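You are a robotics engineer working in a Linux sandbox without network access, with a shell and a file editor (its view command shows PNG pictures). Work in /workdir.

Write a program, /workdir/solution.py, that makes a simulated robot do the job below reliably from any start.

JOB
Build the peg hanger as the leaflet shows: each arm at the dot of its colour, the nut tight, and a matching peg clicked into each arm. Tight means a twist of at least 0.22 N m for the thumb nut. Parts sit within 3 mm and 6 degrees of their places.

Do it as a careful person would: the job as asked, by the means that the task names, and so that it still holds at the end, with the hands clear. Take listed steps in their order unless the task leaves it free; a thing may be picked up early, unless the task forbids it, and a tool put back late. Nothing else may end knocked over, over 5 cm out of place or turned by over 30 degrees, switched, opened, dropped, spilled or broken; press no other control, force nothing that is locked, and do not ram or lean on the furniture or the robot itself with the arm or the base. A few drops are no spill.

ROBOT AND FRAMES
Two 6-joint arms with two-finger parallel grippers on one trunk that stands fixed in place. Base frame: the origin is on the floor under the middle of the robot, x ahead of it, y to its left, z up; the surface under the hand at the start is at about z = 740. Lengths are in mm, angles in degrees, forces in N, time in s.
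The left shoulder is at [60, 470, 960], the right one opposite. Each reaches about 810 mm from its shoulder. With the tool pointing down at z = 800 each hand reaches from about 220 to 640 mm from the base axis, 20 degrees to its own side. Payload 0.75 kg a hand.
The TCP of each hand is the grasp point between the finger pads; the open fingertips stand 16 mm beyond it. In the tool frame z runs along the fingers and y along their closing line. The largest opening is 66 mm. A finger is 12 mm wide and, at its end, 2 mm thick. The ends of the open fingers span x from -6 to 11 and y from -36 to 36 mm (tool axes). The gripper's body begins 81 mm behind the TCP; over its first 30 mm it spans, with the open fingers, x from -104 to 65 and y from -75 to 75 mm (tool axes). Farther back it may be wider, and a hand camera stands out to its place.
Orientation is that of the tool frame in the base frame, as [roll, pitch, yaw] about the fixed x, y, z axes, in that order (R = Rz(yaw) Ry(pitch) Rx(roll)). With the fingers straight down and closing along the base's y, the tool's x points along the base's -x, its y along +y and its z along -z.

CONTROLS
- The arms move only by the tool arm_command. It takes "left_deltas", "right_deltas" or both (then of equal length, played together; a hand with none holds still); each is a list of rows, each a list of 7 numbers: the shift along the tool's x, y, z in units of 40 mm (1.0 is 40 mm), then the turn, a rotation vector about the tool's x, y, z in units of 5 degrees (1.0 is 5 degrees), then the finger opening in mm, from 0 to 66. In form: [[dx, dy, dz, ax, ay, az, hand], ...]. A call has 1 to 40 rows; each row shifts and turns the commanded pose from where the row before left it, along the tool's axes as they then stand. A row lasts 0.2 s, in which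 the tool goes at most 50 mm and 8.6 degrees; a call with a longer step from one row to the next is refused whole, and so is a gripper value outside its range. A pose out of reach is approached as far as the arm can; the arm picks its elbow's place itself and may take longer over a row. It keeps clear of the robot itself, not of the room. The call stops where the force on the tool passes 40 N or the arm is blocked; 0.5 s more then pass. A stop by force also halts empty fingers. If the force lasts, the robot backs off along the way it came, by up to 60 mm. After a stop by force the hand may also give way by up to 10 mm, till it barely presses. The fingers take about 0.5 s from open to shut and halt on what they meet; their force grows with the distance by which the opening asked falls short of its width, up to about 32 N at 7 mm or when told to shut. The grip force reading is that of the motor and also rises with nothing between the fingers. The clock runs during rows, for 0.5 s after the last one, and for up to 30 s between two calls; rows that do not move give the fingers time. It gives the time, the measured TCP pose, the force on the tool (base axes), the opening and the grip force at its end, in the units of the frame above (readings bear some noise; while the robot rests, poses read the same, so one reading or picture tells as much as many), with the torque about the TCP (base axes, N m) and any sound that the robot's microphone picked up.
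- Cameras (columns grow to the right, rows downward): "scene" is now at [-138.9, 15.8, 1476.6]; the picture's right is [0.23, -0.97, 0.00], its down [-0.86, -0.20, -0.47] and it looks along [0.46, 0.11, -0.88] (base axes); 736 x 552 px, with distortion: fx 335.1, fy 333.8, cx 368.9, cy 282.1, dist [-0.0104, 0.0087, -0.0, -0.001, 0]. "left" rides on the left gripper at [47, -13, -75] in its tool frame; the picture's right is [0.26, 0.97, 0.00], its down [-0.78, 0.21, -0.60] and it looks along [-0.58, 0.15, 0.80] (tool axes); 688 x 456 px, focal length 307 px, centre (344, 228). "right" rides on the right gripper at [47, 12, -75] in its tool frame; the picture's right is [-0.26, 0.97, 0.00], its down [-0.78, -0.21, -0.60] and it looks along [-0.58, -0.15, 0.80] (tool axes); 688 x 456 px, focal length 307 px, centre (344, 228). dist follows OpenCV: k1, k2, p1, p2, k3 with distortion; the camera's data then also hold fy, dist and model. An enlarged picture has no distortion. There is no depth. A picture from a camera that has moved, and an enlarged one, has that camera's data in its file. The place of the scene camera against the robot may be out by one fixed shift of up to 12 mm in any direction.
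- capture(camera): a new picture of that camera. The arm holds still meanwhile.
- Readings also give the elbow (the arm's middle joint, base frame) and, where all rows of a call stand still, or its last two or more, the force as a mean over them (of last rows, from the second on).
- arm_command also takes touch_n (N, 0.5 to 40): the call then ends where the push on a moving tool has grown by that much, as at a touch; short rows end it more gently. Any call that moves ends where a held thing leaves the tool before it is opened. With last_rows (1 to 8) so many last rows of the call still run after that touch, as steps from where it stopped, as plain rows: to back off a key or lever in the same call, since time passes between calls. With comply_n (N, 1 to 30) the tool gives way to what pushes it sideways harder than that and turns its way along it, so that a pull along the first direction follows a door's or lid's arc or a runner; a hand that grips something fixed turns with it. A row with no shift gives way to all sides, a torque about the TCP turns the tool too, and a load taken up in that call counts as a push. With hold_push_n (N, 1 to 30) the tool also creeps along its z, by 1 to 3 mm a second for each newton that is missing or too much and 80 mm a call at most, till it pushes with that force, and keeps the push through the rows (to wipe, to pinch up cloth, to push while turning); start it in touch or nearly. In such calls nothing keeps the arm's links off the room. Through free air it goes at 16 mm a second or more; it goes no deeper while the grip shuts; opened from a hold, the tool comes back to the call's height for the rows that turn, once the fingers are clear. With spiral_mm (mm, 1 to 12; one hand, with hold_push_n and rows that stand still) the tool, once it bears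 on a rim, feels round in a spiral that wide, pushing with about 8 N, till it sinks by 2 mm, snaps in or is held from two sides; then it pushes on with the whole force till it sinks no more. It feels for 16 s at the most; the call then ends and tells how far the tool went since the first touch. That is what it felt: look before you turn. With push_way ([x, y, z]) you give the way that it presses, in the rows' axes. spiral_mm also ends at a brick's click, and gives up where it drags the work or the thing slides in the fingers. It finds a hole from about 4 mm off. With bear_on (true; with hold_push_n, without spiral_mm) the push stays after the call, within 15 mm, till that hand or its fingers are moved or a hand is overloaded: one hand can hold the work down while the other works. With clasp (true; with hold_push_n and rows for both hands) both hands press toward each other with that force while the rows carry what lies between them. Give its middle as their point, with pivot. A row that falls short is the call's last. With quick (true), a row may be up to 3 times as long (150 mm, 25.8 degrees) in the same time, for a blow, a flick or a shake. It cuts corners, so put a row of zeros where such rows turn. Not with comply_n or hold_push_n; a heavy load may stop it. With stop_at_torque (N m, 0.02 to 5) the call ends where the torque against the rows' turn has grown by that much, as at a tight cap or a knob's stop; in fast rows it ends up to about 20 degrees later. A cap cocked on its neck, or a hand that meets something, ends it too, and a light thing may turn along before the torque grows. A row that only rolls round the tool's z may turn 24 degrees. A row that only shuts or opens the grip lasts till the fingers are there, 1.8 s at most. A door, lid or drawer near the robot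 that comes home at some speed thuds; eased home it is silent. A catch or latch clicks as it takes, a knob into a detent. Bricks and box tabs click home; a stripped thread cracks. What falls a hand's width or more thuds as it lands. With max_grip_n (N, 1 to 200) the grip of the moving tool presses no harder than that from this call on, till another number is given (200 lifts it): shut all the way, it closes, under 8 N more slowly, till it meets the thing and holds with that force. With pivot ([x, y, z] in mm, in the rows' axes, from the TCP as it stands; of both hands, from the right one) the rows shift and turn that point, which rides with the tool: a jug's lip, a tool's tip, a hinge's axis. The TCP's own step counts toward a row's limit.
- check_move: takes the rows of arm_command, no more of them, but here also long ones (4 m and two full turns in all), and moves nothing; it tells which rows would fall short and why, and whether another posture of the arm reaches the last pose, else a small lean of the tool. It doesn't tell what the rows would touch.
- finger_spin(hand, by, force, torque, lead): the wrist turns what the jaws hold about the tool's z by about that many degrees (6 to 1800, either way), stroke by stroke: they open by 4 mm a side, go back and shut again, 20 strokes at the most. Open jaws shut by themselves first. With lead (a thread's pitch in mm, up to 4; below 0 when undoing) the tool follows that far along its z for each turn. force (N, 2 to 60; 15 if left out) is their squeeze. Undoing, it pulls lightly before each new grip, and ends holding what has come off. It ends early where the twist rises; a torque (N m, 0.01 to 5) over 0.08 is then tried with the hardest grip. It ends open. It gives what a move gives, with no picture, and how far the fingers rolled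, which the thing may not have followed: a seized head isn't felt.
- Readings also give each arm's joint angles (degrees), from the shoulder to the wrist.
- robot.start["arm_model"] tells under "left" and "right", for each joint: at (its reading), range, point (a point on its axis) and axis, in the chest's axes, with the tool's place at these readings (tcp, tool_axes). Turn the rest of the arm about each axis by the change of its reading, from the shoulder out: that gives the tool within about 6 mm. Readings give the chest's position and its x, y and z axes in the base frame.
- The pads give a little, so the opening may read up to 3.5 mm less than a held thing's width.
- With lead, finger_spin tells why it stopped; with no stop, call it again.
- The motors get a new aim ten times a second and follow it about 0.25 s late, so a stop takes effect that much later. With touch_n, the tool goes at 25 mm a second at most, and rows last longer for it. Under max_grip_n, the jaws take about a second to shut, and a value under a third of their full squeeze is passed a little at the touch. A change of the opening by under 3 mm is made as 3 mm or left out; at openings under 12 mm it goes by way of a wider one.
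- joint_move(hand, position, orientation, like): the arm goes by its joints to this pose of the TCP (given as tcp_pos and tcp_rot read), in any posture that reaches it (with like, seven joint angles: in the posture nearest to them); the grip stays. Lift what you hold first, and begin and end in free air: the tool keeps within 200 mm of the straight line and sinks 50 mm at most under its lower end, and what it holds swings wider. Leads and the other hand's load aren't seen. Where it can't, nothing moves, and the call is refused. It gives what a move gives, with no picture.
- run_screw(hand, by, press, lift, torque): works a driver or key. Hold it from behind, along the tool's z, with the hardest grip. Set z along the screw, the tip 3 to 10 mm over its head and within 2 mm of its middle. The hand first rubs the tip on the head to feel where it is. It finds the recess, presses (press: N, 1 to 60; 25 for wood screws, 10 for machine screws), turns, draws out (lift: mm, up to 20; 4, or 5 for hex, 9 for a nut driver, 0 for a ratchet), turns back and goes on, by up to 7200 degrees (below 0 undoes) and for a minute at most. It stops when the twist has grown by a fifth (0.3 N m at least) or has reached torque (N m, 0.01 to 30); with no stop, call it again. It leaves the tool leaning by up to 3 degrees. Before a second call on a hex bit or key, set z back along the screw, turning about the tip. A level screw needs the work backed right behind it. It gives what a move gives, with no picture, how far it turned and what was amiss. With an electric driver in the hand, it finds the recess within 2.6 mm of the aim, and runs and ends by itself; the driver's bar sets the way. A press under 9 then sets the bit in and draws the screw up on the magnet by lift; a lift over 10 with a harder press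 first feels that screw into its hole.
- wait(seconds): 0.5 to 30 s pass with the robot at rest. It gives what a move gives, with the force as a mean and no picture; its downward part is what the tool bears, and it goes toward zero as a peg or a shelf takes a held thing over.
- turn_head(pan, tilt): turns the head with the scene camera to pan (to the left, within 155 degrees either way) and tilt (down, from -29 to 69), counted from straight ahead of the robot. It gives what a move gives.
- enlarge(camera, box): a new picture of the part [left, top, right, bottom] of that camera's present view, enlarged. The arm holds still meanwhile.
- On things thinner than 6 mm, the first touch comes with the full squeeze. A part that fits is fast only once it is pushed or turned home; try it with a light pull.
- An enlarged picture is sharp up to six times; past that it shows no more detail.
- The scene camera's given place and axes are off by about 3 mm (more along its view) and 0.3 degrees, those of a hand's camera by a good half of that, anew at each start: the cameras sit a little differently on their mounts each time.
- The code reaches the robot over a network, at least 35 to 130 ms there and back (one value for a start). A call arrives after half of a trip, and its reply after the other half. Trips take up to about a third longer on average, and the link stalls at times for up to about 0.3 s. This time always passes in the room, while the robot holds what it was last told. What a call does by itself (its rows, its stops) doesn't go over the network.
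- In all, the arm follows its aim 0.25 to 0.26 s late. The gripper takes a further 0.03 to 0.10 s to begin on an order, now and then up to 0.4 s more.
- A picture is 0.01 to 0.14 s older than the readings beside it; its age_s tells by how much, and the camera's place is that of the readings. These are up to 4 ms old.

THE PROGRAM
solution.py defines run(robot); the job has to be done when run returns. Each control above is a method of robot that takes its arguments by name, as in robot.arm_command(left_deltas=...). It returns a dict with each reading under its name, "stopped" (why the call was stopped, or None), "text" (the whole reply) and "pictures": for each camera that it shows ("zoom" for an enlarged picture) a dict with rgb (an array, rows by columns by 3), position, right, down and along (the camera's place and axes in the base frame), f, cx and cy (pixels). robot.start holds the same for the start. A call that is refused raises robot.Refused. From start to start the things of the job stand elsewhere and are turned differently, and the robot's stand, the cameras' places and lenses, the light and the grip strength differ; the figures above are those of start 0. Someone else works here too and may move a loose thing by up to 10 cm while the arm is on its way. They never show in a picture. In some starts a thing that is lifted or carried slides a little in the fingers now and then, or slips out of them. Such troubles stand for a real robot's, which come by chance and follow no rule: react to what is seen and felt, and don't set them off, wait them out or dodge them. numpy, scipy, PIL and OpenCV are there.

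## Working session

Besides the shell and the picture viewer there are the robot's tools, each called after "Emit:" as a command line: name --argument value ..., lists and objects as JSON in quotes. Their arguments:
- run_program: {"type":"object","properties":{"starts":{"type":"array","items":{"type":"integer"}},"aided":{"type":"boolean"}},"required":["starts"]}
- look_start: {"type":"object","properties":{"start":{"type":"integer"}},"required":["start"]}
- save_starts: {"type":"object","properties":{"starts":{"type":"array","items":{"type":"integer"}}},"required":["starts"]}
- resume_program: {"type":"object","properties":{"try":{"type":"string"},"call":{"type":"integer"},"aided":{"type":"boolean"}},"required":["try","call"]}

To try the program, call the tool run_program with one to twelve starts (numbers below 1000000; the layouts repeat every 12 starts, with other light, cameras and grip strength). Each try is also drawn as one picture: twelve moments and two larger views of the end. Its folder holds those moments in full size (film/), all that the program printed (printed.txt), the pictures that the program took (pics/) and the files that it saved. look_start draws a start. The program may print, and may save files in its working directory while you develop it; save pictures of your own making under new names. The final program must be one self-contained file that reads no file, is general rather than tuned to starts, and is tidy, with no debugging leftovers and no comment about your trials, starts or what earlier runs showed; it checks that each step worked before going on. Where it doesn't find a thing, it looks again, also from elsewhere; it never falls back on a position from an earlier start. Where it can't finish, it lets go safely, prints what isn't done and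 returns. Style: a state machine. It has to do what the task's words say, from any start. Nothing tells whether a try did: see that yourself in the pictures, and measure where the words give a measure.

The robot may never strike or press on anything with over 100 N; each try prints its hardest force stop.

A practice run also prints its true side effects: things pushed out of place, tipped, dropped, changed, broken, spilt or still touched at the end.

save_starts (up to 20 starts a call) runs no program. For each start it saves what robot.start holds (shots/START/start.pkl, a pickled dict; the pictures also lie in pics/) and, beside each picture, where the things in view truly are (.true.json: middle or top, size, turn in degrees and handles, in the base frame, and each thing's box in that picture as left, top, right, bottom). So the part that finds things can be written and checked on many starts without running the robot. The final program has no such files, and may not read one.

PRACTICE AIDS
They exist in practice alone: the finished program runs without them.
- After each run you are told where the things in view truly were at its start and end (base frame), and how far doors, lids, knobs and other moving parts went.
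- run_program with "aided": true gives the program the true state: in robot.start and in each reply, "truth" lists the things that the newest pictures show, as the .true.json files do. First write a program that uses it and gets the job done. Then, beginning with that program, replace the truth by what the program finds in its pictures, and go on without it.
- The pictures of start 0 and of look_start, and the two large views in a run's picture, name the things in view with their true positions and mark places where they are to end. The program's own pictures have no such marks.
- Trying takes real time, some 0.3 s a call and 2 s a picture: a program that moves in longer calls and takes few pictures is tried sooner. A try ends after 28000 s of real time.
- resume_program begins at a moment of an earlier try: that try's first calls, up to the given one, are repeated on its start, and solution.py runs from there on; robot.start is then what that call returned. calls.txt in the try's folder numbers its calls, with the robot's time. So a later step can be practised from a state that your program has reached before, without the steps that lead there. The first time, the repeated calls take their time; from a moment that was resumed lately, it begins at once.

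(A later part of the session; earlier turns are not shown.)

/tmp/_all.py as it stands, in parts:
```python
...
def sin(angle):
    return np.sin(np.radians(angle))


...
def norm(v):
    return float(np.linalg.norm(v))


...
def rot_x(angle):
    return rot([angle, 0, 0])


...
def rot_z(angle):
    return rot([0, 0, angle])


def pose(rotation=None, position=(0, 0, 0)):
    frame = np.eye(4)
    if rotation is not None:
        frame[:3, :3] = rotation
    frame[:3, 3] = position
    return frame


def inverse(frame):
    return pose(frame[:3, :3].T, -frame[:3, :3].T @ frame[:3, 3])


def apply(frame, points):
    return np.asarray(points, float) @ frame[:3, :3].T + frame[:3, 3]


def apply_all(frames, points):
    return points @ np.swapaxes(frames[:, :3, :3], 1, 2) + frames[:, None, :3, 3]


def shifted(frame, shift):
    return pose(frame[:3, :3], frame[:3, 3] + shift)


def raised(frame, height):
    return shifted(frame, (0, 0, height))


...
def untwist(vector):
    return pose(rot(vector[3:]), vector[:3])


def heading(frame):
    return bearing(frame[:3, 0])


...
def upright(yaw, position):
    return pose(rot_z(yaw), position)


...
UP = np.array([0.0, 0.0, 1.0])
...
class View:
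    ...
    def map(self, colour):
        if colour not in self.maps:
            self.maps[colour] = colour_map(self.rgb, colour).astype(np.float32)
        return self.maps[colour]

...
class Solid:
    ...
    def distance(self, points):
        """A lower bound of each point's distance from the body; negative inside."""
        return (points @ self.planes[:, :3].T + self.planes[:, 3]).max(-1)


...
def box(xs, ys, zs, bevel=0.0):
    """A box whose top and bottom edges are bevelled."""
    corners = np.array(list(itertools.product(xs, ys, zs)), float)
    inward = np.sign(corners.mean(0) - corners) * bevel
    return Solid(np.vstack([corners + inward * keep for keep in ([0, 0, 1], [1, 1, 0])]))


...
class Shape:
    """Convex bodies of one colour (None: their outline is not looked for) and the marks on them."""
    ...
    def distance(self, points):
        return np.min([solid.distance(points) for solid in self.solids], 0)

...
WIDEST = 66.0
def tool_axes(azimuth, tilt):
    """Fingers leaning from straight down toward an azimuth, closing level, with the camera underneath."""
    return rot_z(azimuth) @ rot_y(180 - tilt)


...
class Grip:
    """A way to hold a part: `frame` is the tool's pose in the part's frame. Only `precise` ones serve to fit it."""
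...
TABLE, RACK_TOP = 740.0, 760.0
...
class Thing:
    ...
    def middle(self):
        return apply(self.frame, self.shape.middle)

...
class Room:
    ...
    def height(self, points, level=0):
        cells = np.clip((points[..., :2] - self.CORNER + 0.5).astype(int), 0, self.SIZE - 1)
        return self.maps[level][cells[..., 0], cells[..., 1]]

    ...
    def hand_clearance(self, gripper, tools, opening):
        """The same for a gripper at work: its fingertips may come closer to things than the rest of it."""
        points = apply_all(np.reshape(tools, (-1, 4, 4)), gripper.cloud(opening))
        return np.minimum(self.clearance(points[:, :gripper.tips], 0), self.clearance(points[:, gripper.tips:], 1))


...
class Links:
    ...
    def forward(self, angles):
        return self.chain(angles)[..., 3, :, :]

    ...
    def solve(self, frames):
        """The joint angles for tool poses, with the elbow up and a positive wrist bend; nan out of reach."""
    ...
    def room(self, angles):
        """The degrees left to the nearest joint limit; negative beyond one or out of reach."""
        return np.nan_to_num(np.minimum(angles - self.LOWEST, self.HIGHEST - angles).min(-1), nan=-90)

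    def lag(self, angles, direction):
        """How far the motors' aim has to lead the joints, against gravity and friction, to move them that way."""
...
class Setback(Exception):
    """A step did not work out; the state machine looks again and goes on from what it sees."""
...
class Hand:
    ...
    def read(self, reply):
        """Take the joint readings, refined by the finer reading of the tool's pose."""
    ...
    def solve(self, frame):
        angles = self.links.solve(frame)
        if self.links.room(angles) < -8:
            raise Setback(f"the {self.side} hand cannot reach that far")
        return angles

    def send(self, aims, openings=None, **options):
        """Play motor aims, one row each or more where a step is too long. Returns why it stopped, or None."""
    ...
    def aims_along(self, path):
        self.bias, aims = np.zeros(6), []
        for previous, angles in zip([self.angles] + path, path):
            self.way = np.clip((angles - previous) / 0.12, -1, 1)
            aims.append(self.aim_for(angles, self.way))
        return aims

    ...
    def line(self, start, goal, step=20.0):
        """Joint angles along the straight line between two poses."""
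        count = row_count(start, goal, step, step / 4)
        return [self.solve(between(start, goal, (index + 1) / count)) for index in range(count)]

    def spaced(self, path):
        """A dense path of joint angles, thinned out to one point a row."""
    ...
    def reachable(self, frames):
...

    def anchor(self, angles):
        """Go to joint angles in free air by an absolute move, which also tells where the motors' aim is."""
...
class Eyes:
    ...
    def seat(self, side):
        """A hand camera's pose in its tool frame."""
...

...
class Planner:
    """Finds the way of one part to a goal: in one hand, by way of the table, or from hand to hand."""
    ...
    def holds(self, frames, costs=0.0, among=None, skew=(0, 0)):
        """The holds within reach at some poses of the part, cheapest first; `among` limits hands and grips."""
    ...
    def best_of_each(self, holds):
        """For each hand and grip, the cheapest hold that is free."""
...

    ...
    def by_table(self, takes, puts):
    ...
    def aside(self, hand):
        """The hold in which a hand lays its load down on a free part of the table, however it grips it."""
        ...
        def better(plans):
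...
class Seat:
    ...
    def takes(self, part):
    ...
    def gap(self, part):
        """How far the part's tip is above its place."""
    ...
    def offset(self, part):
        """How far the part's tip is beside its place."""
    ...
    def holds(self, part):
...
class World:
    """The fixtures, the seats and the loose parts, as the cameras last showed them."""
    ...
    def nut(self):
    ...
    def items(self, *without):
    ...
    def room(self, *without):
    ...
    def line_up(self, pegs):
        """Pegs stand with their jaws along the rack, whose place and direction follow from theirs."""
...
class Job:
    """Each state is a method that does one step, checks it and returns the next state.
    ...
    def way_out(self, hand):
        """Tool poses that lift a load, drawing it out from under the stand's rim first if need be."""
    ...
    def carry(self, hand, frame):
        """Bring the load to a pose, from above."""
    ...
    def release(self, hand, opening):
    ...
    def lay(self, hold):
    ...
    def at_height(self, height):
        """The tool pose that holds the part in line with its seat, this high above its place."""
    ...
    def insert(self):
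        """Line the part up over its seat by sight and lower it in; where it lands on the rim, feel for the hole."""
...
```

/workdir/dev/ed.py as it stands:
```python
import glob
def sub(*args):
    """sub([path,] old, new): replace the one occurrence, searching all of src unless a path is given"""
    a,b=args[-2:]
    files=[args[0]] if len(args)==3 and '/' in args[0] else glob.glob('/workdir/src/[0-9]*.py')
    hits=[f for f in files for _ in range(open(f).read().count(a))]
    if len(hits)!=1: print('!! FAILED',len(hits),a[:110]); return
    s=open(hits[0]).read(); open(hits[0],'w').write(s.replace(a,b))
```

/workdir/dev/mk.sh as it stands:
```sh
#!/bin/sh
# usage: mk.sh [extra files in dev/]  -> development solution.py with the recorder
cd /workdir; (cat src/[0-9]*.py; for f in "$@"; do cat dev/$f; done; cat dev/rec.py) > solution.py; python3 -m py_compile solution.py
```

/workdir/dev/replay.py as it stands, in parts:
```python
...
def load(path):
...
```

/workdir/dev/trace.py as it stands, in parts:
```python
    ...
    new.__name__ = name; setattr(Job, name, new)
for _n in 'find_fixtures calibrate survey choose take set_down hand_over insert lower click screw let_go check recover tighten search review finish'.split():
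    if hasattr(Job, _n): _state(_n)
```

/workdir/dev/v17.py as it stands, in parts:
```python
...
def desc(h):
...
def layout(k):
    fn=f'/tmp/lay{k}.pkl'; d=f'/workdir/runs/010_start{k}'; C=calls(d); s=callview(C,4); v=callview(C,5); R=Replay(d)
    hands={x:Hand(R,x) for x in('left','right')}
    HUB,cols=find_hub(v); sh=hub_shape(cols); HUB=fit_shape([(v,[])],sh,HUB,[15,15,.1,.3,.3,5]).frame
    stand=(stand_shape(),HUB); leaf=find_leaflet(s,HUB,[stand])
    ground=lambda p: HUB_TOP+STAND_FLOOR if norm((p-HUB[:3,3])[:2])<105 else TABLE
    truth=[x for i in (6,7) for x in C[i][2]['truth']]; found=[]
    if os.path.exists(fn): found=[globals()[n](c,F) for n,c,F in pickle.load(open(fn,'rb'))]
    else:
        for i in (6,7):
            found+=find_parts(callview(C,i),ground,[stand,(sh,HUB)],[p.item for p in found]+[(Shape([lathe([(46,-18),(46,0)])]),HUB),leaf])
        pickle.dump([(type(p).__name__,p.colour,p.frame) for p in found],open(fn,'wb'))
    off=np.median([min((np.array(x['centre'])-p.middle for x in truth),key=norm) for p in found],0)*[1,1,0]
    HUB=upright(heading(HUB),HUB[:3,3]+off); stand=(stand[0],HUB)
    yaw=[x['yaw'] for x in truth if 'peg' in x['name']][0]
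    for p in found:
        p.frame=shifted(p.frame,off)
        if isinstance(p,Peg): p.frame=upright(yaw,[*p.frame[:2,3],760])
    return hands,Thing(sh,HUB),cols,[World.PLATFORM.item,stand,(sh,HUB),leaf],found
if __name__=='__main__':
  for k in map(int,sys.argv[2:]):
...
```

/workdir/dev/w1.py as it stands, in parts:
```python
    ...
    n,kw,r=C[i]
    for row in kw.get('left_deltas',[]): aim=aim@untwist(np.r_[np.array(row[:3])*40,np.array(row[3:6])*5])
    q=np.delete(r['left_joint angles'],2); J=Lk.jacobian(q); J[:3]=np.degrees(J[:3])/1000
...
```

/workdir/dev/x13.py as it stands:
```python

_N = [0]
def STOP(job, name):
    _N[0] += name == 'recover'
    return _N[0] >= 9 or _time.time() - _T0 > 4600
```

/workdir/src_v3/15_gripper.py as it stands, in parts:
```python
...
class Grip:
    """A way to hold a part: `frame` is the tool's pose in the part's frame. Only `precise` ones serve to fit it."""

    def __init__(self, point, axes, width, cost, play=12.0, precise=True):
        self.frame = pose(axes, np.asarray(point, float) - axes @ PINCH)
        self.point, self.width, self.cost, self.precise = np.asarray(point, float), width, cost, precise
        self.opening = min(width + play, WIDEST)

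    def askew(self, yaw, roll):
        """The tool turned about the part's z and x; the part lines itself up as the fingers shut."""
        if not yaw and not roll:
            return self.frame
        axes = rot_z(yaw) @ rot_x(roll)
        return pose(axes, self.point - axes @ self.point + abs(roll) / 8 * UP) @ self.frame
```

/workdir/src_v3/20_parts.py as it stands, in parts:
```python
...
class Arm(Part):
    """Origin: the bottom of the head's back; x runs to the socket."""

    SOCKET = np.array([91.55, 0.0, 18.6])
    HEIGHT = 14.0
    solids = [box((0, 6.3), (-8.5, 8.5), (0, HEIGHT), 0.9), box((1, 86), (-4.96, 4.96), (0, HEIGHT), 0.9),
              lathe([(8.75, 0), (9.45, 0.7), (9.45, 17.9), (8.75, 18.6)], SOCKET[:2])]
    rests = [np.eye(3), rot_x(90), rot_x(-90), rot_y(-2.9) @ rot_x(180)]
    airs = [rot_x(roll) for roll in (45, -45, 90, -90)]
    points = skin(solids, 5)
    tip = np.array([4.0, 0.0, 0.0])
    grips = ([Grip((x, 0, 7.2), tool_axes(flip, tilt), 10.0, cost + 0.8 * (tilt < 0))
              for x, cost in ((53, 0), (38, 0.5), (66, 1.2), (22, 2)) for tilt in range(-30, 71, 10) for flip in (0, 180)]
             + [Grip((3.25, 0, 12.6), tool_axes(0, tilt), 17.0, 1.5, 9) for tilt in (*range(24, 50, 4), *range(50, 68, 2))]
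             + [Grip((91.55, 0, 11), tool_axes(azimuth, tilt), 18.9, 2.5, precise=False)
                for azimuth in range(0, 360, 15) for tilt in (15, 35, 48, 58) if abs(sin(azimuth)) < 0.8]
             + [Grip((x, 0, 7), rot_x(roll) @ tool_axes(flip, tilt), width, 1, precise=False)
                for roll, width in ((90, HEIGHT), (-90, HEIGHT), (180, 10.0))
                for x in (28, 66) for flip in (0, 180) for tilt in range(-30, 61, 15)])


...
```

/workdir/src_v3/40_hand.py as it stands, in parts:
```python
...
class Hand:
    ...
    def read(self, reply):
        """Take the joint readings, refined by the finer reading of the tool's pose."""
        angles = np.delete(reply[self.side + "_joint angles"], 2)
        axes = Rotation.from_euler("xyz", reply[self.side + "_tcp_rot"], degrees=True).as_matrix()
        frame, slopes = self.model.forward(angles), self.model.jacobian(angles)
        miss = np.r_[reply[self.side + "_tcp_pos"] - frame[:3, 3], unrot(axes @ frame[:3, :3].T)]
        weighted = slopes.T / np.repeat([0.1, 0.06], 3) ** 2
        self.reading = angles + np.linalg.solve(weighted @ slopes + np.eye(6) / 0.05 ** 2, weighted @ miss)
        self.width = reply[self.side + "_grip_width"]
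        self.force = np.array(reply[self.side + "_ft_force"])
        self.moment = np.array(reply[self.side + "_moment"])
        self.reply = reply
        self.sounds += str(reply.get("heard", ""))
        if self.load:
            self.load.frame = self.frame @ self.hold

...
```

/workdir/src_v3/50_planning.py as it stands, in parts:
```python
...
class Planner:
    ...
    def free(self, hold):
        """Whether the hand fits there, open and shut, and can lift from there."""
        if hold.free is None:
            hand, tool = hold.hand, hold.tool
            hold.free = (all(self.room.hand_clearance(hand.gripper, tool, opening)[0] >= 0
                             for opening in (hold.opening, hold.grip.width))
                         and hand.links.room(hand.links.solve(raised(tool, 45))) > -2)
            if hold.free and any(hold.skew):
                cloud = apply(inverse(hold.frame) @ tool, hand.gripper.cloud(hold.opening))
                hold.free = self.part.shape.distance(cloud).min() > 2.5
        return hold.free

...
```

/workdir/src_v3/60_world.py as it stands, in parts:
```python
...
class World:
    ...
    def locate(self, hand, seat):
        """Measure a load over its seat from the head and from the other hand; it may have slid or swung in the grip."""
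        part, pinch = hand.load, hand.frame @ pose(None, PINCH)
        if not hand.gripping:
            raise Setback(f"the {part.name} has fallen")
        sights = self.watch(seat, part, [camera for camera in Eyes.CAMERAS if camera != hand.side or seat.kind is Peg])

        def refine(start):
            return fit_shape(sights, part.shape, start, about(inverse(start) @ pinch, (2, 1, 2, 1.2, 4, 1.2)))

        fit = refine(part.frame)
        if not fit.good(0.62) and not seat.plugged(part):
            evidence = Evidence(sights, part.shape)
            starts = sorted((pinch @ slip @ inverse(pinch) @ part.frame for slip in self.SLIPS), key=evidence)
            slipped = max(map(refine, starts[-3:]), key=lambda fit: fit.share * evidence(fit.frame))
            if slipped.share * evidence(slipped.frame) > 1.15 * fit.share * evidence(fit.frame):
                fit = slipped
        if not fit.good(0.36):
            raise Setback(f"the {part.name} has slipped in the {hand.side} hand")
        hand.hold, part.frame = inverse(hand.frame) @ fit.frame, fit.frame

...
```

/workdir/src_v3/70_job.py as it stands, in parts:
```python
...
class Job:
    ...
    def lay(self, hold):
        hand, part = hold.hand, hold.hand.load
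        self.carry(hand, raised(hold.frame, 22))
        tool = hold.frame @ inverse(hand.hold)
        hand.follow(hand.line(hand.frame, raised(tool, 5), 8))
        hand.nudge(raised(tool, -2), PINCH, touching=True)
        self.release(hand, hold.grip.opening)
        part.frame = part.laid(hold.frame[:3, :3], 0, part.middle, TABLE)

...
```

```bash
cd /workdir/dev; cat > /tmp/e.py <<'E'
import sys; sys.path.insert(0,'/workdir/dev')
from ed import sub
sub('''    def askew(self, yaw, roll):
        """The tool turned about the part's z and x; the part lines itself up as the fingers shut."""
        if not yaw and not roll:
            return self.frame
        axes = rot_z(yaw) @ rot_x(roll)
        return pose(axes, self.point - axes @ self.point + abs(roll) / 8 * UP) @ self.frame
''','''    def widened(self, yaw, roll):
        return min(self.opening + 0.5 * abs(yaw) + 0.1 * abs(roll), WIDEST)

    def askew(self, yaw, roll):
        """The tool turned about the part's z and x; the part lines itself up as the fingers shut."""
        if not yaw and not roll:
            return self.frame
        axes = rot_z(yaw) @ rot_x(roll)
        lift = max(self.widened(yaw, roll) / 2 * sin(abs(roll)) + 6.3 - self.point[2], 0)
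        return pose(axes, self.point - axes @ self.point + lift * UP) @ self.frame
''')
sub('''        self.key, self.free = (hand.side, id(grip)), None
        self.opening = min(grip.opening + 0.5 * abs(skew[0]) + 0.1 * abs(skew[1]), WIDEST)
''','''        self.key, self.free, self.opening = (hand.side, id(grip)), None, grip.widened(*skew)
''')
sub('''for yaw in (0, 14, -14, 27, -27) for roll in (0, 16, -16)][1:]''','''for yaw in (0, 14, -14, 27, -27, 40, -40, 52, -52) for roll in (0, 8, -8, 16, -16, 24, -24)][1:]''')
sub('''                askew = [hold for skew in self.SKEWS
                         for hold in self.holds([self.part.frame], 1 + abs(skew[0]) / 14 + abs(skew[1]) / 8, skew=skew)]
                best = better(self.by_table(self.best_of_each(sorted(askew, key=lambda hold: hold.cost)), puts))
''','''                best = better(self.by_table(self.best_of_each(self.skewed_holds()), puts))
''')
sub('''    def free(self, hold):''','''    def skewed_holds(self):
        """Holds for an arm that no hand can come at squarely. Only its flat sides turn it about its z."""
        found = [hold for yaw, roll in self.SKEWS
                 for hold in self.holds([self.part.frame], 1 + abs(yaw) / 16 + (roll / 10) ** 2, skew=(yaw, roll))
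                 if hold.grip.precise or not yaw]
        return sorted(found, key=lambda hold: hold.cost)

    def free(self, hold):''')
sub('''    def route(self, room, start, goal):
        """A path between two postures that arches over the obstacles, with whatever the hand holds."""
        cloud = self.gripper.cloud(max(self.opening, self.width))
        if self.load:
            cloud = np.vstack([cloud, apply(self.hold, self.load.points)])
        shares = np.linspace(0, 1, 49)[:, None]
        best, best_clearance = None, -np.inf
        for arch, delay in ((0, 0), (4, 0), (9, 0.5), (15, 0.8), (22, 1), (32, 1)):
            path = start + (shares - delay * sin(360 * shares) / (2 * np.pi)) * (goal - start)
            path[:, 1] -= arch * sin(180 * shares[:, 0])
            frames = self.links.forward(path)
            points, places = apply_all(frames, cloud), frames[:, :3, 3]
            close = np.linalg.norm(places[:, None] - places[[0, -1]], axis=2).min(1) < 25
            clearance = np.where(close, room.clearance(points, 0) + 1, room.clearance(points, 2))[1:-1].min()
            if clearance > best_clearance:
                best, best_clearance = path, clearance
            if clearance > 0:
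                break
        if best_clearance < -10:
            raise Setback(f"the {self.side} hand has no clear way")
        return self.spaced(best)
''','''    def ascent(self, angles, height):
        """Postures from this one straight up, as far as they are within reach."""
        frame = self.links.forward(angles)
        path = self.links.solve(np.array([raised(frame, lift) for lift in range(0, height + 1, 10)]))
        return np.vstack([angles, path[1:][np.minimum.accumulate(self.links.room(path[1:])) > -2]])

    def route(self, room, start, goal):
        """A path between two postures that arches over the obstacles, with whatever the hand holds."""
        cloud = self.gripper.cloud(max(self.opening, self.width))
        if self.load:
            cloud = np.vstack([cloud, apply(self.hold, self.load.points)])
        shares = np.linspace(0, 1, 49)[:, None]
        best, best_clearance = None, -np.inf
        for (rise, fall), (arch, delay) in itertools.product(self.LIFTS, self.ARCHES):
            up, down = self.ascent(start, rise), self.ascent(goal, fall)[::-1]
            path = up[-1] + (shares - delay * sin(360 * shares) / (2 * np.pi)) * (down[0] - up[-1])
            path[:, 1] -= arch * sin(180 * shares[:, 0])
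            frames = self.links.forward(path)
            points, places = apply_all(frames, cloud), frames[:, :3, 3]
            close = np.linalg.norm(places[:, None] - places[[0, -1]], axis=2).min(1) < 25
            clearance = np.where(close, room.clearance(points, 0) + 1, room.clearance(points, 2))[1:-1].min()
            if clearance > best_clearance:
                best, best_clearance = np.vstack([up[:-1], path, down[1:]]), clearance
            if clearance > 0:
                break
        if best_clearance < -10:
            raise Setback(f"the {self.side} hand has no clear way")
        return self.spaced(best)
''')
sub('''    FOREARM = Shape([box((-32, 32)''','''    LIFTS = ((0, 0), (60, 0), (0, 60), (60, 60), (120, 120))
    ARCHES = ((0, 0), (4, 0), (9, 0.5), (15, 0.8), (22, 1), (32, 1))
    FOREARM = Shape([box((-32, 32)''')
E
python3 /tmp/e.py; sh mk.sh trace.py x13.py
cat > dry.py <<'E'
"""kinematic dry run: python3 dry.py LAYOUTS(comma) SEEDS(a-b) [move]"""
import time
from common import *
from v17 import layout, desc
class Fake:
    class Refused(Exception): pass
    def __init__(s,start): s.start=start; s.n=0; s.rows=0; s.hits=[]; s.far=0
    def reply(s,heard=''):
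        r=dict(stopped=None,text='',heard=heard)
        for side,H in s.job.hands.items():
            q=s.q[side]; F=H.model.forward(q)
            r[side+'_joint angles']=np.insert(q,2,0); r[side+'_tcp_pos']=F[:3,3]; r[side+'_tcp_rot']=Rotation.from_matrix(F[:3,:3]).as_euler('xyz',degrees=True)
            r[side+'_grip_width']=s.w[side]; r[side+'_ft_force']=[0,0,0]; r[side+'_moment']=[0,0,0.6*(s.state=='tighten')]
        s.n+=1; return r
    def settle(s,side):
        H=s.job.hands[side]; a=H.model.solve(s.aim[side]); q=s.q[side]
        if np.isnan(a).any(): s.far+=1; return
        for _ in range(2): q=np.clip(s.q[side],a-H.links.lag(q,1),a-H.links.lag(q,-1))
        s.q[side]=q
    def check(s,side):
        H=s.job.hands[side]; F=H.links.forward(s.q[side]); w=s.job.world
        pts=apply(F,H.gripper.cloud(s.w[side])); n=len(pts)
        if H.load and s.state not in('insert','lower','click','let_go'): pts=np.vstack([pts,apply(F@H.hold,H.load.points)])
        if pts[:,2].min()>900 and s.state!='hand_over' : near=[]
        else: near=[t for t in [w.PLATFORM,w.hub,w.stand,w.leaflet,w.rack]+w.parts if t and t is not s.job.part and t is not H.load and not(s.state in('screw','tighten') and t is w.nut.part)]
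        for t in near:
            c=t.corners; m=((pts>c.min(0))&(pts<c.max(0))).all(1)
            if m.any():
                if t is w.rack and H.load: m[n:]=False
                d=t.shape.distance(apply(inverse(t.frame),pts[m])).min() if m.any() else 1
                if d<-0.5: s.hits.append((s.state,s.job.part and s.job.part.name,side,getattr(t,'name',None) or [k for k in('PLATFORM','hub','stand','leaflet','rack') if getattr(w,k) is t][0],round(float(d),1)))
        O=s.job.hands['left' if side=='right' else 'right']
        if norm(O.frame[:3,3]-F[:3,3])<420 and s.state!='hand_over':
            for sh,f in O.bodies:
                d=sh.distance(apply(inverse(f),pts[::3])).min()
                if d<15: s.hits.append((s.state,s.job.part and s.job.part.name,side,'other hand',round(float(d),1)))
    def arm_command(s,**kw):
        side='left' if 'left_deltas' in kw else 'right'
        for r in kw[side+'_deltas']:
            s.aim[side]=s.aim[side]@untwist(np.r_[np.array(r[:3])*40,np.array(r[3:6])*5]); s.settle(side); s.rows+=1
            H=s.job.hands[side]
            s.w[side]=r[6] if r[6]>0 else (s.w[side] if H.load else 36 if s.state=='tighten' else s.job.holds[0 if s.state=='take' else 2].grip.width-1)
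            if s.state not in('click','lower'): s.check(side)
        return s.reply('snap' if s.state=='click' else '')
    def joint_move(s,hand,position,orientation,like):
        s.aim[hand]=pose(Rotation.from_euler('xyz',orientation,degrees=True).as_matrix(),position); s.settle(hand); return s.reply()
def dry(k,seed,move):
    rng=np.random.default_rng(seed)
    hands,hub,cols,fix,found=layout(k+12); R=Fake(hands['left'].robot.start)
    job=R.job=Job(R); R.q={x:h.parking.copy() for x,h in job.hands.items()}; R.w={x:66 for x in R.q}; R.aim={}; R.state='start'
    for h in job.hands.values(): h.anchor(h.parking)
    off=rng.normal(0,3,3)*[1,1,0]*(seed>0)
    w=job.world=World(job.eyes,job.hands,shifted(hub.frame,off),cols,fix[3]); w.loose=found
    for p in found: p.frame=shifted(p.frame,off+rng.normal(0,1,3)*[1,1,0]*(seed>0))
    w.line_up([p for p in found if isinstance(p,Peg)])
    w.survey=w.look_closely=w.locate=w.realign=w.discover=lambda *a: None; job.eyes.capture=lambda *a:None
    def inspect(seat): seat.part.frame=raised(upright(heading(seat.part.frame) if seat.kind is not Arm else heading(seat.frame),seat.frame[:3,3]),9.4*(seat.kind is Nut and R.state=='check')); return True
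    w.inspect=inspect
    if move:
        for p in found:
            if not isinstance(p,Peg) and rng.random()<move:
                for _ in range(50):
                    F=shifted(p.frame,rot_z(rng.uniform(0,360))@[rng.uniform(40,100),0,0]); pts=apply(F,p.points)
                    if w.room(p).height(pts,2).max()<TABLE+15 and pts[:,0].min()>230: p.frame=F; break
    state=job.choose; out=[]; costs=[]
    while state:
        R.state=state.__name__
        if R.state=='take' and any(job.holds[0].skew): out.append('skew '+job.part.name+' '+desc(job.holds[0]))
        if R.state=='search': out.append('SEARCH '+job.seat.name+' '+str([(p.middle[:2].round().tolist(),round(heading(p.frame))) for p in w.loose if job.seat.takes(p)]))
        try: state=state()
        except Setback as e:
            out.append('SETBACK %s %s: %s'%(R.state,job.part.name,e)); job.setbacks+=1; job.failed+=[h.key for h in job.holds[:2]]
            state=job.recover if job.setbacks<4 else job.finish
    hits={}
    for h in R.hits: hits[h[:4]]=min(hits.get(h[:4],99),h[4])
    print('layout',k,'seed',seed,'done',sum(s.done for s in w.seats),'calls',R.n,'rows',R.rows,'far',R.far)
    for o in out: print('    ',o)
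    for h,d in hits.items(): print('     HIT',h,d)
    return job
if __name__=='__main__':
    import io,contextlib
    a,b=map(int,sys.argv[2].split('-'))
    for k in map(int,sys.argv[1].split(',')):
        for seed in range(a,b+1):
            t=time.time(); buf=io.StringIO()
            with contextlib.redirect_stdout(buf): dry(k,seed,float(sys.argv[3]) if len(sys.argv)>3 else 0)
            print('\n'.join(x for x in buf.getvalue().split('\n') if x.startswith(('layout','    '))),flush=True)
E
time python3 dry.py 2,8 0-0
```

```text
layout 2 seed 0 done 18 calls 397 rows 2151 far 0
     skew green arm L(38,7 az-22 t30 b33 w40 c6.4)(-27, 8)
     HIT ('let_go', 'red peg', 'right', 'red arm') -2.6
     HIT ('let_go', 'blue peg', 'right', 'hub') -4.2
     HIT ('let_go', 'blue peg', 'right', 'dark disc') -4.4
     HIT ('let_go', 'blue peg', 'right', 'teal nut') -6.5
     HIT ('let_go', 'yellow peg', 'right', 'yellow arm') -2.3
layout 8 seed 0 done 18 calls 419 rows 2384 far 0
     HIT ('let_go', 'yellow peg', 'right', 'red peg') -6.0
     HIT ('let_go', 'yellow peg', 'right', 'green peg') -6.0
real	0m23.352s
user	0m22.443s
sys	0m0.646s
```

```bash
cd /workdir/dev; python3 - <<'E'
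s=open('dry.py').read()
s=s.replace("        s.q[side]=q\n","        s.q[side]=q\n        if s.state in('click','insert','lower') and H.load:\n            gap=s.job.seat.gap(type('P',(),dict(frame=H.links.forward(q)@H.hold,tip=H.load.tip)))-s.job.rest\n            if gap<0 and s.job.seat.offset(H.load)<8: s.q[side]=H.links.solve(s.job.at_height(s.job.rest))\n        if s.state=='let_go' and H.load: s.q[side]=H.angles\n")
open('dry.py','w').write(s)
E
(python3 dry.py 0,1,2,3,4,5 0-2 > /tmp/d1.txt 2>&1 &  python3 dry.py 6,7,8,9,10,11 0-2 > /tmp/d2.txt 2>&1; wait); cat /tmp/d1.txt /tmp/d2.txt | cut -c1-170
```

```text
layout 0 seed 0 done 18 calls 401 rows 2198 far 0
layout 0 seed 1 done 18 calls 401 rows 2197 far 0
layout 0 seed 2 done 18 calls 401 rows 2196 far 0
layout 1 seed 0 done 18 calls 407 rows 2264 far 0
layout 1 seed 1 done 18 calls 407 rows 2244 far 0
layout 1 seed 2 done 18 calls 406 rows 2229 far 0
layout 2 seed 0 done 18 calls 397 rows 2147 far 0
     skew green arm L(38,7 az-22 t30 b33 w40 c6.4)(-27, 8)
layout 2 seed 1 done 18 calls 398 rows 2173 far 0
     skew green arm L(38,7 az-35 t30 b34 w39 c6.8)(-40, 8)
layout 2 seed 2 done 18 calls 397 rows 2172 far 0
     skew green arm L(38,7 az-22 t30 b33 w40 c6.5)(-27, 8)
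layout 3 seed 0 done 18 calls 411 rows 2193 far 0
layout 3 seed 1 done 18 calls 411 rows 2194 far 0
layout 3 seed 2 done 18 calls 411 rows 2195 far 0
layout 4 seed 0 done 18 calls 377 rows 2066 far 0
layout 4 seed 1 done 18 calls 377 rows 2068 far 0
layout 4 seed 2 done 18 calls 377 rows 2069 far 0
layout 5 seed 0 done 18 calls 391 rows 2146 far 0
layout 5 seed 1 done 18 calls 391 rows 2152 far 0
layout 5 seed 2 done 18 calls 402 rows 2196 far 0
layout 6 seed 0 done 18 calls 400 rows 2180 far 0
layout 6 seed 1 done 18 calls 400 rows 2156 far 0
layout 6 seed 2 done 18 calls 400 rows 2184 far 0
layout 7 seed 0 done 18 calls 388 rows 2109 far 0
layout 7 seed 1 done 18 calls 388 rows 2148 far 0
layout 7 seed 2 done 18 calls 388 rows 2131 far 0
layout 8 seed 0 done 18 calls 420 rows 2380 far 0
layout 8 seed 1 done 18 calls 421 rows 2388 far 0
layout 8 seed 2 done 18 calls 421 rows 2387 far 0
layout 9 seed 0 done 18 calls 436 rows 2395 far 0
layout 9 seed 1 done 18 calls 451 rows 2469 far 0
layout 9 seed 2 done 18 calls 444 rows 2496 far 0
layout 10 seed 0 done 18 calls 442 rows 2418 far 0
     skew green arm L(53,7 az-13 t31 b38 w37 c5.3)(-27, 8)
     skew blue arm L(53,7 az-23 t42 b32 w28 c11.1)(52, -16)
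layout 10 seed 1 done 18 calls 441 rows 2400 far 0
     skew green arm L(53,7 az-13 t31 b38 w38 c5.3)(-27, 8)
     skew blue arm L(53,7 az-23 t42 b33 w28 c10.7)(52, -16)
layout 10 seed 2 done 18 calls 435 rows 2440 far 0
     skew green arm L(53,7 az-13 t31 b38 w38 c5.3)(-27, 8)
     skew blue arm L(53,7 az-23 t42 b32 w28 c11.0)(52, -16)
layout 11 seed 0 done 18 calls 434 rows 2423 far 0
     skew green arm L(66,7 az-4 t30 b38 w41 c5.4)(-27, -8)
layout 11 seed 1 done 18 calls 422 rows 2335 far 0
     skew green arm L(66,7 az-4 t30 b39 w40 c5.3)(-27, -8)
layout 11 seed 2 done 18 calls 442 rows 2461 far 0
     skew green arm L(53,7 az-29 t33 b49 w28 c6.6)(-40, -16)
```

```bash
cd /workdir/dev; cat > /tmp/e.py <<'E'
import sys; sys.path.insert(0,'/workdir/dev')
from ed import sub
sub('''        cloud = self.gripper.cloud(max(self.opening, self.width))
        if self.load:
            cloud = np.vstack([cloud, apply(self.hold, self.load.points)])
        shares = np.linspace(0, 1, 49)[:, None]
''','''        cloud, shares = self.cloud, np.linspace(0, 1, 49)[:, None]
''')
sub('''    @property
    def tip(self):
        """The leading point''','''    @property
    def cloud(self):
        """Points on the gripper and its load, in the tool frame."""
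        cloud = self.gripper.cloud(max(self.opening, self.width))
        return np.vstack([cloud, apply(self.hold, self.load.points)]) if self.load else cloud

    @property
    def tip(self):
        """The leading point''')
sub('''                self.leave = self.way_out(hand)
                self.lay(Planner(self.hands, self.world.room(), hand.load).aside(hand))
''','''                self.put_aside(hand)
''')
sub('''    def clear_hands(self):''','''    def put_aside(self, hand):
        """Lay a load on a free part of the table or, with no way there, on whatever is under it."""
        room = self.world.room()
        try:
            self.leave = self.way_out(hand)
            self.lay(Planner(self.hands, room, hand.load).aside(hand))
        except Setback:
            height = room.clearance(apply(hand.frame, hand.cloud), 0)
            for frame in hand.reachable([raised(hand.frame, -height)] * bool(height > 3)):
                hand.send(hand.aims_along(hand.line(hand.frame, frame)))
            self.release(hand, min(hand.width + 12, WIDEST))

    def clear_hands(self):''')
E
python3 /tmp/e.py; sh mk.sh trace.py x13.py; sed -i 's/    state=job.choose; out=\[\]; costs=\[\]/    state=job.choose; out=[]; costs=[]\n    if move: w.seats=w.seats[:10]; job.tight=True/' dry.py
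(timeout 560 python3 dry.py 0,1,2,3,4,5 3-10 0.5 > /tmp/d1.txt 2>&1 &  timeout 560 python3 dry.py 6,7,8,9,10,11 3-10 0.5 > /tmp/d2.txt 2>&1; wait); cat /tmp/d1.txt /tmp/d2.txt | grep -c layout;  cat /tmp/d1.txt /tmp/d2.txt | grep -v "done 10 " | grep -v skew | uniq | cut -c1-170;  cat /tmp/d1.txt /tmp/d2.txt | grep skew | sed -E 's/.*\)\(/(/' | sort | uniq -c | sort -nr | tr '\n' ' '
```

```text
96
     HIT ('set_down', 'blue arm', 'left', 'leaflet') -27.3
     HIT ('set_down', 'blue arm', 'left', 'leaflet') -24.9
     HIT ('set_down', 'blue arm', 'left', 'leaflet') -22.3
layout 8 seed 3 done 7 calls 140 rows 755 far 0
     SEARCH yellow arm [([857.0, 433.0], 169)]
     HIT ('set_down', 'green arm', 'left', 'PLATFORM') -20.5
     SETBACK set_down green arm: the left hand cannot reach that far
     HIT ('set_down', 'green arm', 'left', 'blue arm') -5.9
layout 10 seed 5 done 7 calls 171 rows 956 far 0
     SEARCH blue arm [([820.0, 307.0], 87)]
      9 (-27, 8)       4 (52, -16)       4 (-40, -8)       3 (27, 0)       3 (0, -24)       2 (52, 0)       2 (0, -8)       2 (-52, -16)       2 (-40, 8)       2 (-40, -16)       2 (-27, 16)       1 (52, 8)       1 (52, -8)       1 (52, -24)       1 (14, 8)       1 (0, 16)       1 (0, -16)       1 (-52, 0)       1 (-27, -8)       1 (-14, 8)       1 (-14, 16) 
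```

```bash
cd /workdir/dev; cat /tmp/d1.txt /tmp/d2.txt | awk '/^layout/{l=$0} /HIT|SETBACK/{print l, $0}' | cut -c1-150; cat /tmp/d1.txt /tmp/d2.txt | grep -B3 -E "leaflet|PLATFORM|SETBACK" | grep skew;  cat ../src/35_finding.py
```

```text
layout 2 seed 5 done 10 calls 195 rows 980 far 0      HIT ('set_down', 'blue arm', 'left', 'leaflet') -27.3
layout 2 seed 7 done 10 calls 204 rows 1021 far 0      HIT ('set_down', 'blue arm', 'left', 'leaflet') -24.9
layout 2 seed 10 done 10 calls 205 rows 1013 far 0      HIT ('set_down', 'blue arm', 'left', 'leaflet') -22.3
layout 8 seed 5 done 10 calls 183 rows 889 far 0      HIT ('set_down', 'green arm', 'left', 'PLATFORM') -20.5
layout 9 seed 4 done 10 calls 205 rows 1106 far 0      SETBACK set_down green arm: the left hand cannot reach that far
layout 9 seed 6 done 10 calls 224 rows 1134 far 0      HIT ('set_down', 'green arm', 'left', 'blue arm') -5.9
     skew green arm L(38,7 az-22 t30 b33 w40 c6.4)(-27, 8)
     skew blue arm L(3,12 az-37 t52 b43 w21 c7.6)(52, 8)
     skew green arm L(38,7 az-9 t30 b57 w31 c3.1)(-14, 8)
     skew blue arm L(3,12 az-43 t57 b42 w26 c7.6)(52, 0)
     skew green arm L(38,7 az-22 t30 b34 w39 c6.0)(-27, 8)
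     skew blue arm L(3,12 az-43 t57 b44 w27 c7.2)(52, 0)
     skew green arm L(91,11 az-26 t54 b41 w14 c11.2)(0, -24)
     skew green arm L(53,7 az-14 t42 b41 w24 c8.7)(-52, -16)
     skew green arm L(91,11 az-4 t54 b44 w20 c9.6)(0, -24)


# ---------------------------------------------------------------- finding things in the scene camera's pictures

def plan_view(view, height, xs, ys, step):
    """The picture as seen from straight above at some height, and the point of each of its cells."""
    x, y = np.meshgrid(np.arange(*xs, step), np.arange(*ys, step), indexing="ij")
    points = np.stack([x, y, np.full_like(x, height)], -1)
    return cv2.cvtColor(sample(view.rgb, view.pixels(points)), cv2.COLOR_RGB2HSV), points


def find_stand(view):
    """The middle of the wooden ring that holds the hub."""
    hsv, points = plan_view(view, HUB_TOP + STAND_RIM, (200, 900), (-500, 500), 4.0)
    wood = (np.abs(hsv[..., 0] - 36) < 18) & (hsv[..., 1] > 0.22)
    radius = np.hypot(*np.mgrid[-38:39, -38:39]) * 4
    pattern = 1.0 * (np.abs(radius - 91) < 31) - (np.abs(radius - 142) < 8) - 2 * (radius < 38)
    score = cv2.filter2D(wood.astype(np.float32), -1, pattern)
    return points[np.unravel_index(score.argmax(), score.shape)]


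def find_hub(view):
    """The hub's pose from its ring of dots, and the colour of each slot; None if the dots do not show."""
    colours, dots = [], []
    for colour in COLOURS:
        _, _, stats, centres = cv2.connectedComponentsWithStats((view.map(colour) > 0.5).astype(np.uint8))
        for stat, dot in zip(stats[1:], view.on_plane(centres[1:], HUB_TOP)):
            if 35 < stat[cv2.CC_STAT_AREA] / view.scale(dot) ** 2 / -unit(dot - view.eye)[2] < 100:
                colours.append(colour)
                dots.append(dot)
    if len(dots) < 6:
        return None

    def gaps(frame):
        return np.linalg.norm(apply(frame, circle(DOT_CIRCLE, 0, count=8))[:, None] - dots, axis=2)

    frames = [upright((bearing(a - b) + 22.5) % 45 - 22.5, (a + b) / 2) for a, b in itertools.combinations(dots, 2)]
    frame = min(frames, key=lambda frame: np.minimum(gaps(frame).min(1), 4).sum())
    seen = [colours[row.argmin()] if row.min() < 4 else None for row in gaps(frame)]
    seen = [colour or seen[k - 4] for k, colour in enumerate(seen)]
    return (frame, seen) if all(seen.count(colour) == 2 for colour in COLOURS) else None


def find_leaflet(view, hub, blockers):
    """The leaflet as a wall that leans back from the near edge of the bright sheet behind the stand."""
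    hsv, points = plan_view(view, TABLE, (hub[0, 3] + 60, hub[0, 3] + 400), (-520, 520), 4.0)
    hidden = covered(view, points.reshape(-1, 3), blockers).reshape(points.shape[:2])
    sheet = (hsv[..., 2] > 1.2 * np.percentile(hsv[..., 2], 35)) & (hsv[..., 1] < 0.2) & ~hidden
    sheet = cv2.morphologyEx(sheet.astype(np.uint8), cv2.MORPH_OPEN, np.ones((2, 4))) > 0
    columns = np.flatnonzero(sheet.any(0))
    if len(columns) < 20:
        return None
    edge = points[sheet[:, columns].argmax(0), columns]

    def foot_at(yaw):
        depths = edge @ rot_z(yaw)[:, 0]
        depth = np.percentile(depths, 8)
        return (np.abs(depths - depth) < 4).sum(), yaw, depth

    _, yaw, depth = max(map(foot_at, range(-30, 31)))
    across = np.percentile(edge @ rot_z(yaw)[:, 1], [1, 99])
    steps = [box((18 * k, 220), across, (0, 40 * k + 40)) for k in range(8)]
    return Shape(steps), upright(yaw, rot_z(yaw) @ (depth - 3, 0, TABLE))


def blobs(view, colour, known):
    """The pixels of each patch of a colour that lies outside a mask of known things, nearest first."""
    mask = ((view.map(colour) > 0.5) & (known == 0)).astype(np.uint8)
    mask = cv2.morphologyEx(mask, cv2.MORPH_OPEN, np.ones((2, 2)))
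    count, labels, stats, centres = cv2.connectedComponentsWithStats(cv2.dilate(mask, np.ones((7, 5))))
    for label in range(1, count):
        if stats[label, cv2.CC_STAT_AREA] > 60:
            pixels = np.argwhere((labels == label) & (mask > 0))[:, ::-1].astype(float)
            if 110 < len(pixels) / view.scale(view.on_plane(centres[label], TABLE)) ** 2 < 5000:
                yield pixels


def guesses(view, part, pixels, ground):
    """The poses in which a part could make a patch, the usual ones first."""
    floor = ground(view.on_plane(pixels.mean(0), HUB_TOP + STAND_FLOOR))
    spots = view.on_plane(pixels, floor + 8)
    middle = spots.mean(0)
    yaw = bearing(np.linalg.svd(spots[:, :2] - middle[:2], full_matrices=False)[2][0])
    if isinstance(part, Peg):
        yield [raised(upright(turn, view.on_plane(pixels.mean(0), RACK_TOP + 30)), -30) for turn in (0, 90)]
        yield [part.laid(rest, yaw + turn, middle, floor) for rest in part.rests[1:] for turn in (0, 180)]
    elif isinstance(part, Arm):
        for rests in (part.rests[:1], part.rests[1:]):
            yield [part.laid(rest, yaw + turn, middle, floor) for rest in rests for turn in (0, 180)]
    else:
        yield [part.laid(part.rests[0], turn, middle, floor) for turn in (0, 15, 30)[:3 if isinstance(part, Nut) else 1]]


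def level_with(view, part, frame, like):
    """The part moved along the line of sight to the height that it has in another pose."""
    middle = apply(frame, part.shape.middle)
    return shifted(frame, view.on_plane(view.pixels(middle), apply(like, part.shape.middle)[2]) - middle)


def explain(view, candidates, pixels, ground, blockers):
    """The one of the candidate parts that makes a patch, with its pose set, or None."""
    best, best_score = None, 0.5
    rounds = [guesses(view, part, pixels, ground) for part in candidates]
    for frames in itertools.zip_longest(*rounds, fillvalue=[]):
        for part, guess in [(part, guess) for part, some in zip(candidates, frames) for guess in some]:
            start = level_with(view, part, slide_search(view, part.shape, guess, 28, blockers)[0], guess)
            slack = 0.3 if part.corners_low(guess) < RACK_TOP else 4
            fit = fit_shape([(view, blockers)], part.shape, start, part.loosely(start, (9, 9, 5, slack, slack, 12)),
                            (4, 2, 1.5))
            mask = cv2.dilate(paint(view, [(part.shape, fit.frame)]), np.ones((3, 3)))
            score = fit.share * sample(mask, pixels[None]).mean() * min(1, fit.count / 30)
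            if score > best_score:
                best, best_score = type(part)(part.colour, level_with(view, part, fit.frame, guess)), score
        best_score += 0.15 * (best is not None)
        if best_score > 0.9:
            break
    return best


def find_parts(view, ground, blockers, known):
    """The parts in a picture that are not among the known ones."""
    mask = cv2.dilate(paint(view, known), np.ones((5, 5)))
    patches = [(colour, pixels) for colour in COLOURS + ("teal", "dark") for pixels in blobs(view, colour, mask)]
    found = []
    for colour, pixels in sorted(patches, key=lambda patch: -patch[1][:, 1].max()):
        spot = view.on_plane(pixels.mean(0), TABLE)
        if 200 < spot[0] < 920 and abs(spot[1]) < 640 and view.inside(pixels).all():
            kinds = {"teal": [Nut], "dark": [Disc]}.get(colour, [Arm, Peg])
            part = explain(view, [kind(colour) for kind in kinds], pixels, ground, blockers + [p.item for p in found])
            found += [part] if part else []
    return found
```

```bash
cd /workdir/dev; cat > /tmp/e.py <<'E'
import sys; sys.path.insert(0,'/workdir/dev')
from ed import sub
sub('''    """A way to hold a part: `frame` is the tool's pose in the part's frame. Only `precise` ones serve to fit it."""

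    def __init__(self, point, axes, width, cost, play=12.0, precise=True):
''','''    """A way to hold a part: `frame` is the tool's pose in the part's frame. Only `precise` ones serve to fit it.

    `swivel` is how far the fingers can turn a lying part into line as they shut.
    """

    def __init__(self, point, axes, width, cost, play=12.0, precise=True, swivel=0):
''')
sub('''        self.opening = min(width + play, WIDEST)
''','''        self.opening, self.swivel = min(width + play, WIDEST), swivel
''')
sub('''10.0, cost + 0.8 * (tilt < 0))''','''10.0, cost + 0.8 * (tilt < 0), swivel=52)''')
sub('''             + [Grip((3.25, 0, 12.6), tool_axes(0, tilt), 17.0, 1.5, 9) for tilt in (*range(24, 50, 4), *range(50, 68, 2))]
''','''             + [Grip((3.25, 0, 12.6), tool_axes(0, tilt), 17.0, 1.5, play=9, swivel=14)
                for tilt in (*range(24, 50, 4), *range(50, 68, 2))]
''')
sub('''can come at squarely. Only its flat sides turn it about its z."""''','''can come at squarely."""''')
sub('''if hold.grip.precise or not yaw]''','''if abs(yaw) <= hold.grip.swivel]''')
sub('''                hold.free = self.part.shape.distance(cloud).min() > 2.5
''','''                swept = apply_all(np.array([hold.frame, tool @ inverse(hold.grip.frame)]), self.part.points)
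                before, after = (self.room.height(swept) > TABLE + 5).sum(1)
                hold.free = self.part.shape.distance(cloud).min() > 2.5 and after <= before
''')
sub('''        self.carry(hand, raised(hold.frame, 22))
        tool = hold.frame @ inverse(hand.hold)
''','''        tool = hold.frame @ inverse(hand.hold)
        if self.world.room().hand_clearance(hand.gripper, tool, hand.width)[0] < -6:
            raise Setback(f"the {hand.side} hand has no room to lay the {part.name} down")
        self.carry(hand, raised(hold.frame, 22))
''')
E
python3 /tmp/e.py; sh mk.sh trace.py x13.py; sed -i "s/return '%s(%d,%d az%d t%d%s b%d)' % (\(.*\))$/return '%s(%d,%d az%d t%d%s b%d)' % (\1) + (str(h.skew).replace(' ', '') if any(h.skew) else '')/" trace.py; grep -n "az%d" trace.py; sh mk.sh trace.py x13.py
(python3 dry.py 2,8,9 0-3 0.001 > /tmp/d1.txt 2>&1 &  python3 dry.py 10,11 0-5 0.001 > /tmp/d2.txt 2>&1; wait); cat /tmp/d1.txt /tmp/d2.txt | cut -c1-170
```

```text
46:    return '%s(%d,%d az%d t%d%s b%d)' % (h.hand.side[0].upper(), h.grip.point[0], h.grip.point[2], bearing(T[:3, 2]), angle_between(T[:3, 2], -UP), '^' if T[2, 0] > 0.01 else '', q[2] - 11.2) + (str(h.skew).replace(' ', '') if any(h.skew) else '')
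layout 2 seed 0 done 10 calls 194 rows 959 far 0
     skew green arm L(38,7 az-22 t30 b33 w40 c6.4)(-27, 8)
layout 2 seed 1 done 10 calls 195 rows 963 far 0
     skew green arm L(38,7 az-35 t30 b34 w39 c6.8)(-40, 8)
layout 2 seed 2 done 10 calls 194 rows 962 far 0
     skew green arm L(38,7 az-22 t30 b33 w40 c6.5)(-27, 8)
layout 2 seed 3 done 10 calls 196 rows 979 far 0
     skew green arm L(38,7 az-27 t42 b47 w18 c6.8)(-27, 16)
layout 8 seed 0 done 10 calls 193 rows 968 far 0
layout 8 seed 1 done 10 calls 193 rows 970 far 0
layout 8 seed 2 done 10 calls 193 rows 968 far 0
layout 8 seed 3 done 10 calls 193 rows 957 far 0
layout 9 seed 0 done 10 calls 225 rows 1145 far 0
layout 9 seed 1 done 10 calls 224 rows 1134 far 0
layout 9 seed 2 done 10 calls 225 rows 1146 far 0
layout 9 seed 3 done 10 calls 226 rows 1184 far 0
     skew green arm L(53,7 az-59 t30 b47 w40 c6.1)(52, -8)
layout 10 seed 0 done 10 calls 215 rows 1086 far 0
     skew green arm L(53,7 az-13 t31 b38 w37 c5.3)(-27, 8)
     skew blue arm L(53,7 az-23 t42 b32 w28 c11.1)(52, -16)
layout 10 seed 1 done 10 calls 214 rows 1061 far 0
     skew green arm L(53,7 az-13 t31 b38 w38 c5.3)(-27, 8)
     skew blue arm L(53,7 az-23 t42 b33 w28 c10.7)(52, -16)
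layout 10 seed 2 done 10 calls 216 rows 1120 far 0
     skew green arm L(53,7 az-13 t31 b38 w38 c5.3)(-27, 8)
     skew blue arm L(53,7 az-23 t42 b32 w28 c11.0)(52, -16)
layout 10 seed 3 done 10 calls 216 rows 1136 far 0
     skew green arm L(53,7 az-22 t40 b49 w19 c5.3)(-40, 8)
     skew blue arm L(38,7 az-28 t51 b37 w20 c11.1)(52, -16)
layout 10 seed 4 done 10 calls 215 rows 1085 far 0
     skew green arm L(53,7 az-13 t31 b37 w38 c5.4)(-27, 8)
     skew blue arm L(53,7 az-23 t42 b32 w28 c11.0)(52, -16)
layout 10 seed 5 done 10 calls 216 rows 1123 far 0
     skew green arm L(53,7 az-13 t31 b39 w37 c5.1)(-27, 8)
     skew blue arm L(53,7 az-23 t42 b33 w28 c10.7)(52, -16)
layout 11 seed 0 done 10 calls 207 rows 1083 far 0
     skew green arm L(66,7 az-4 t30 b38 w41 c5.4)(-27, -8)
layout 11 seed 1 done 10 calls 195 rows 988 far 0
     skew green arm L(66,7 az-4 t30 b39 w40 c5.3)(-27, -8)
layout 11 seed 2 done 10 calls 207 rows 1085 far 0
     skew green arm L(53,7 az-29 t33 b49 w28 c6.6)(-40, -16)
layout 11 seed 3 done 10 calls 206 rows 1031 far 0
     skew green arm L(53,7 az-29 t33 b45 w30 c7.0)(-40, -16)
layout 11 seed 4 done 10 calls 207 rows 1083 far 0
     skew green arm L(66,7 az-4 t30 b39 w40 c5.2)(-27, -8)
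layout 11 seed 5 done 10 calls 196 rows 976 far 0
     skew green arm L(66,7 az-17 t30 b42 w35 c5.5)(-40, -8)
```

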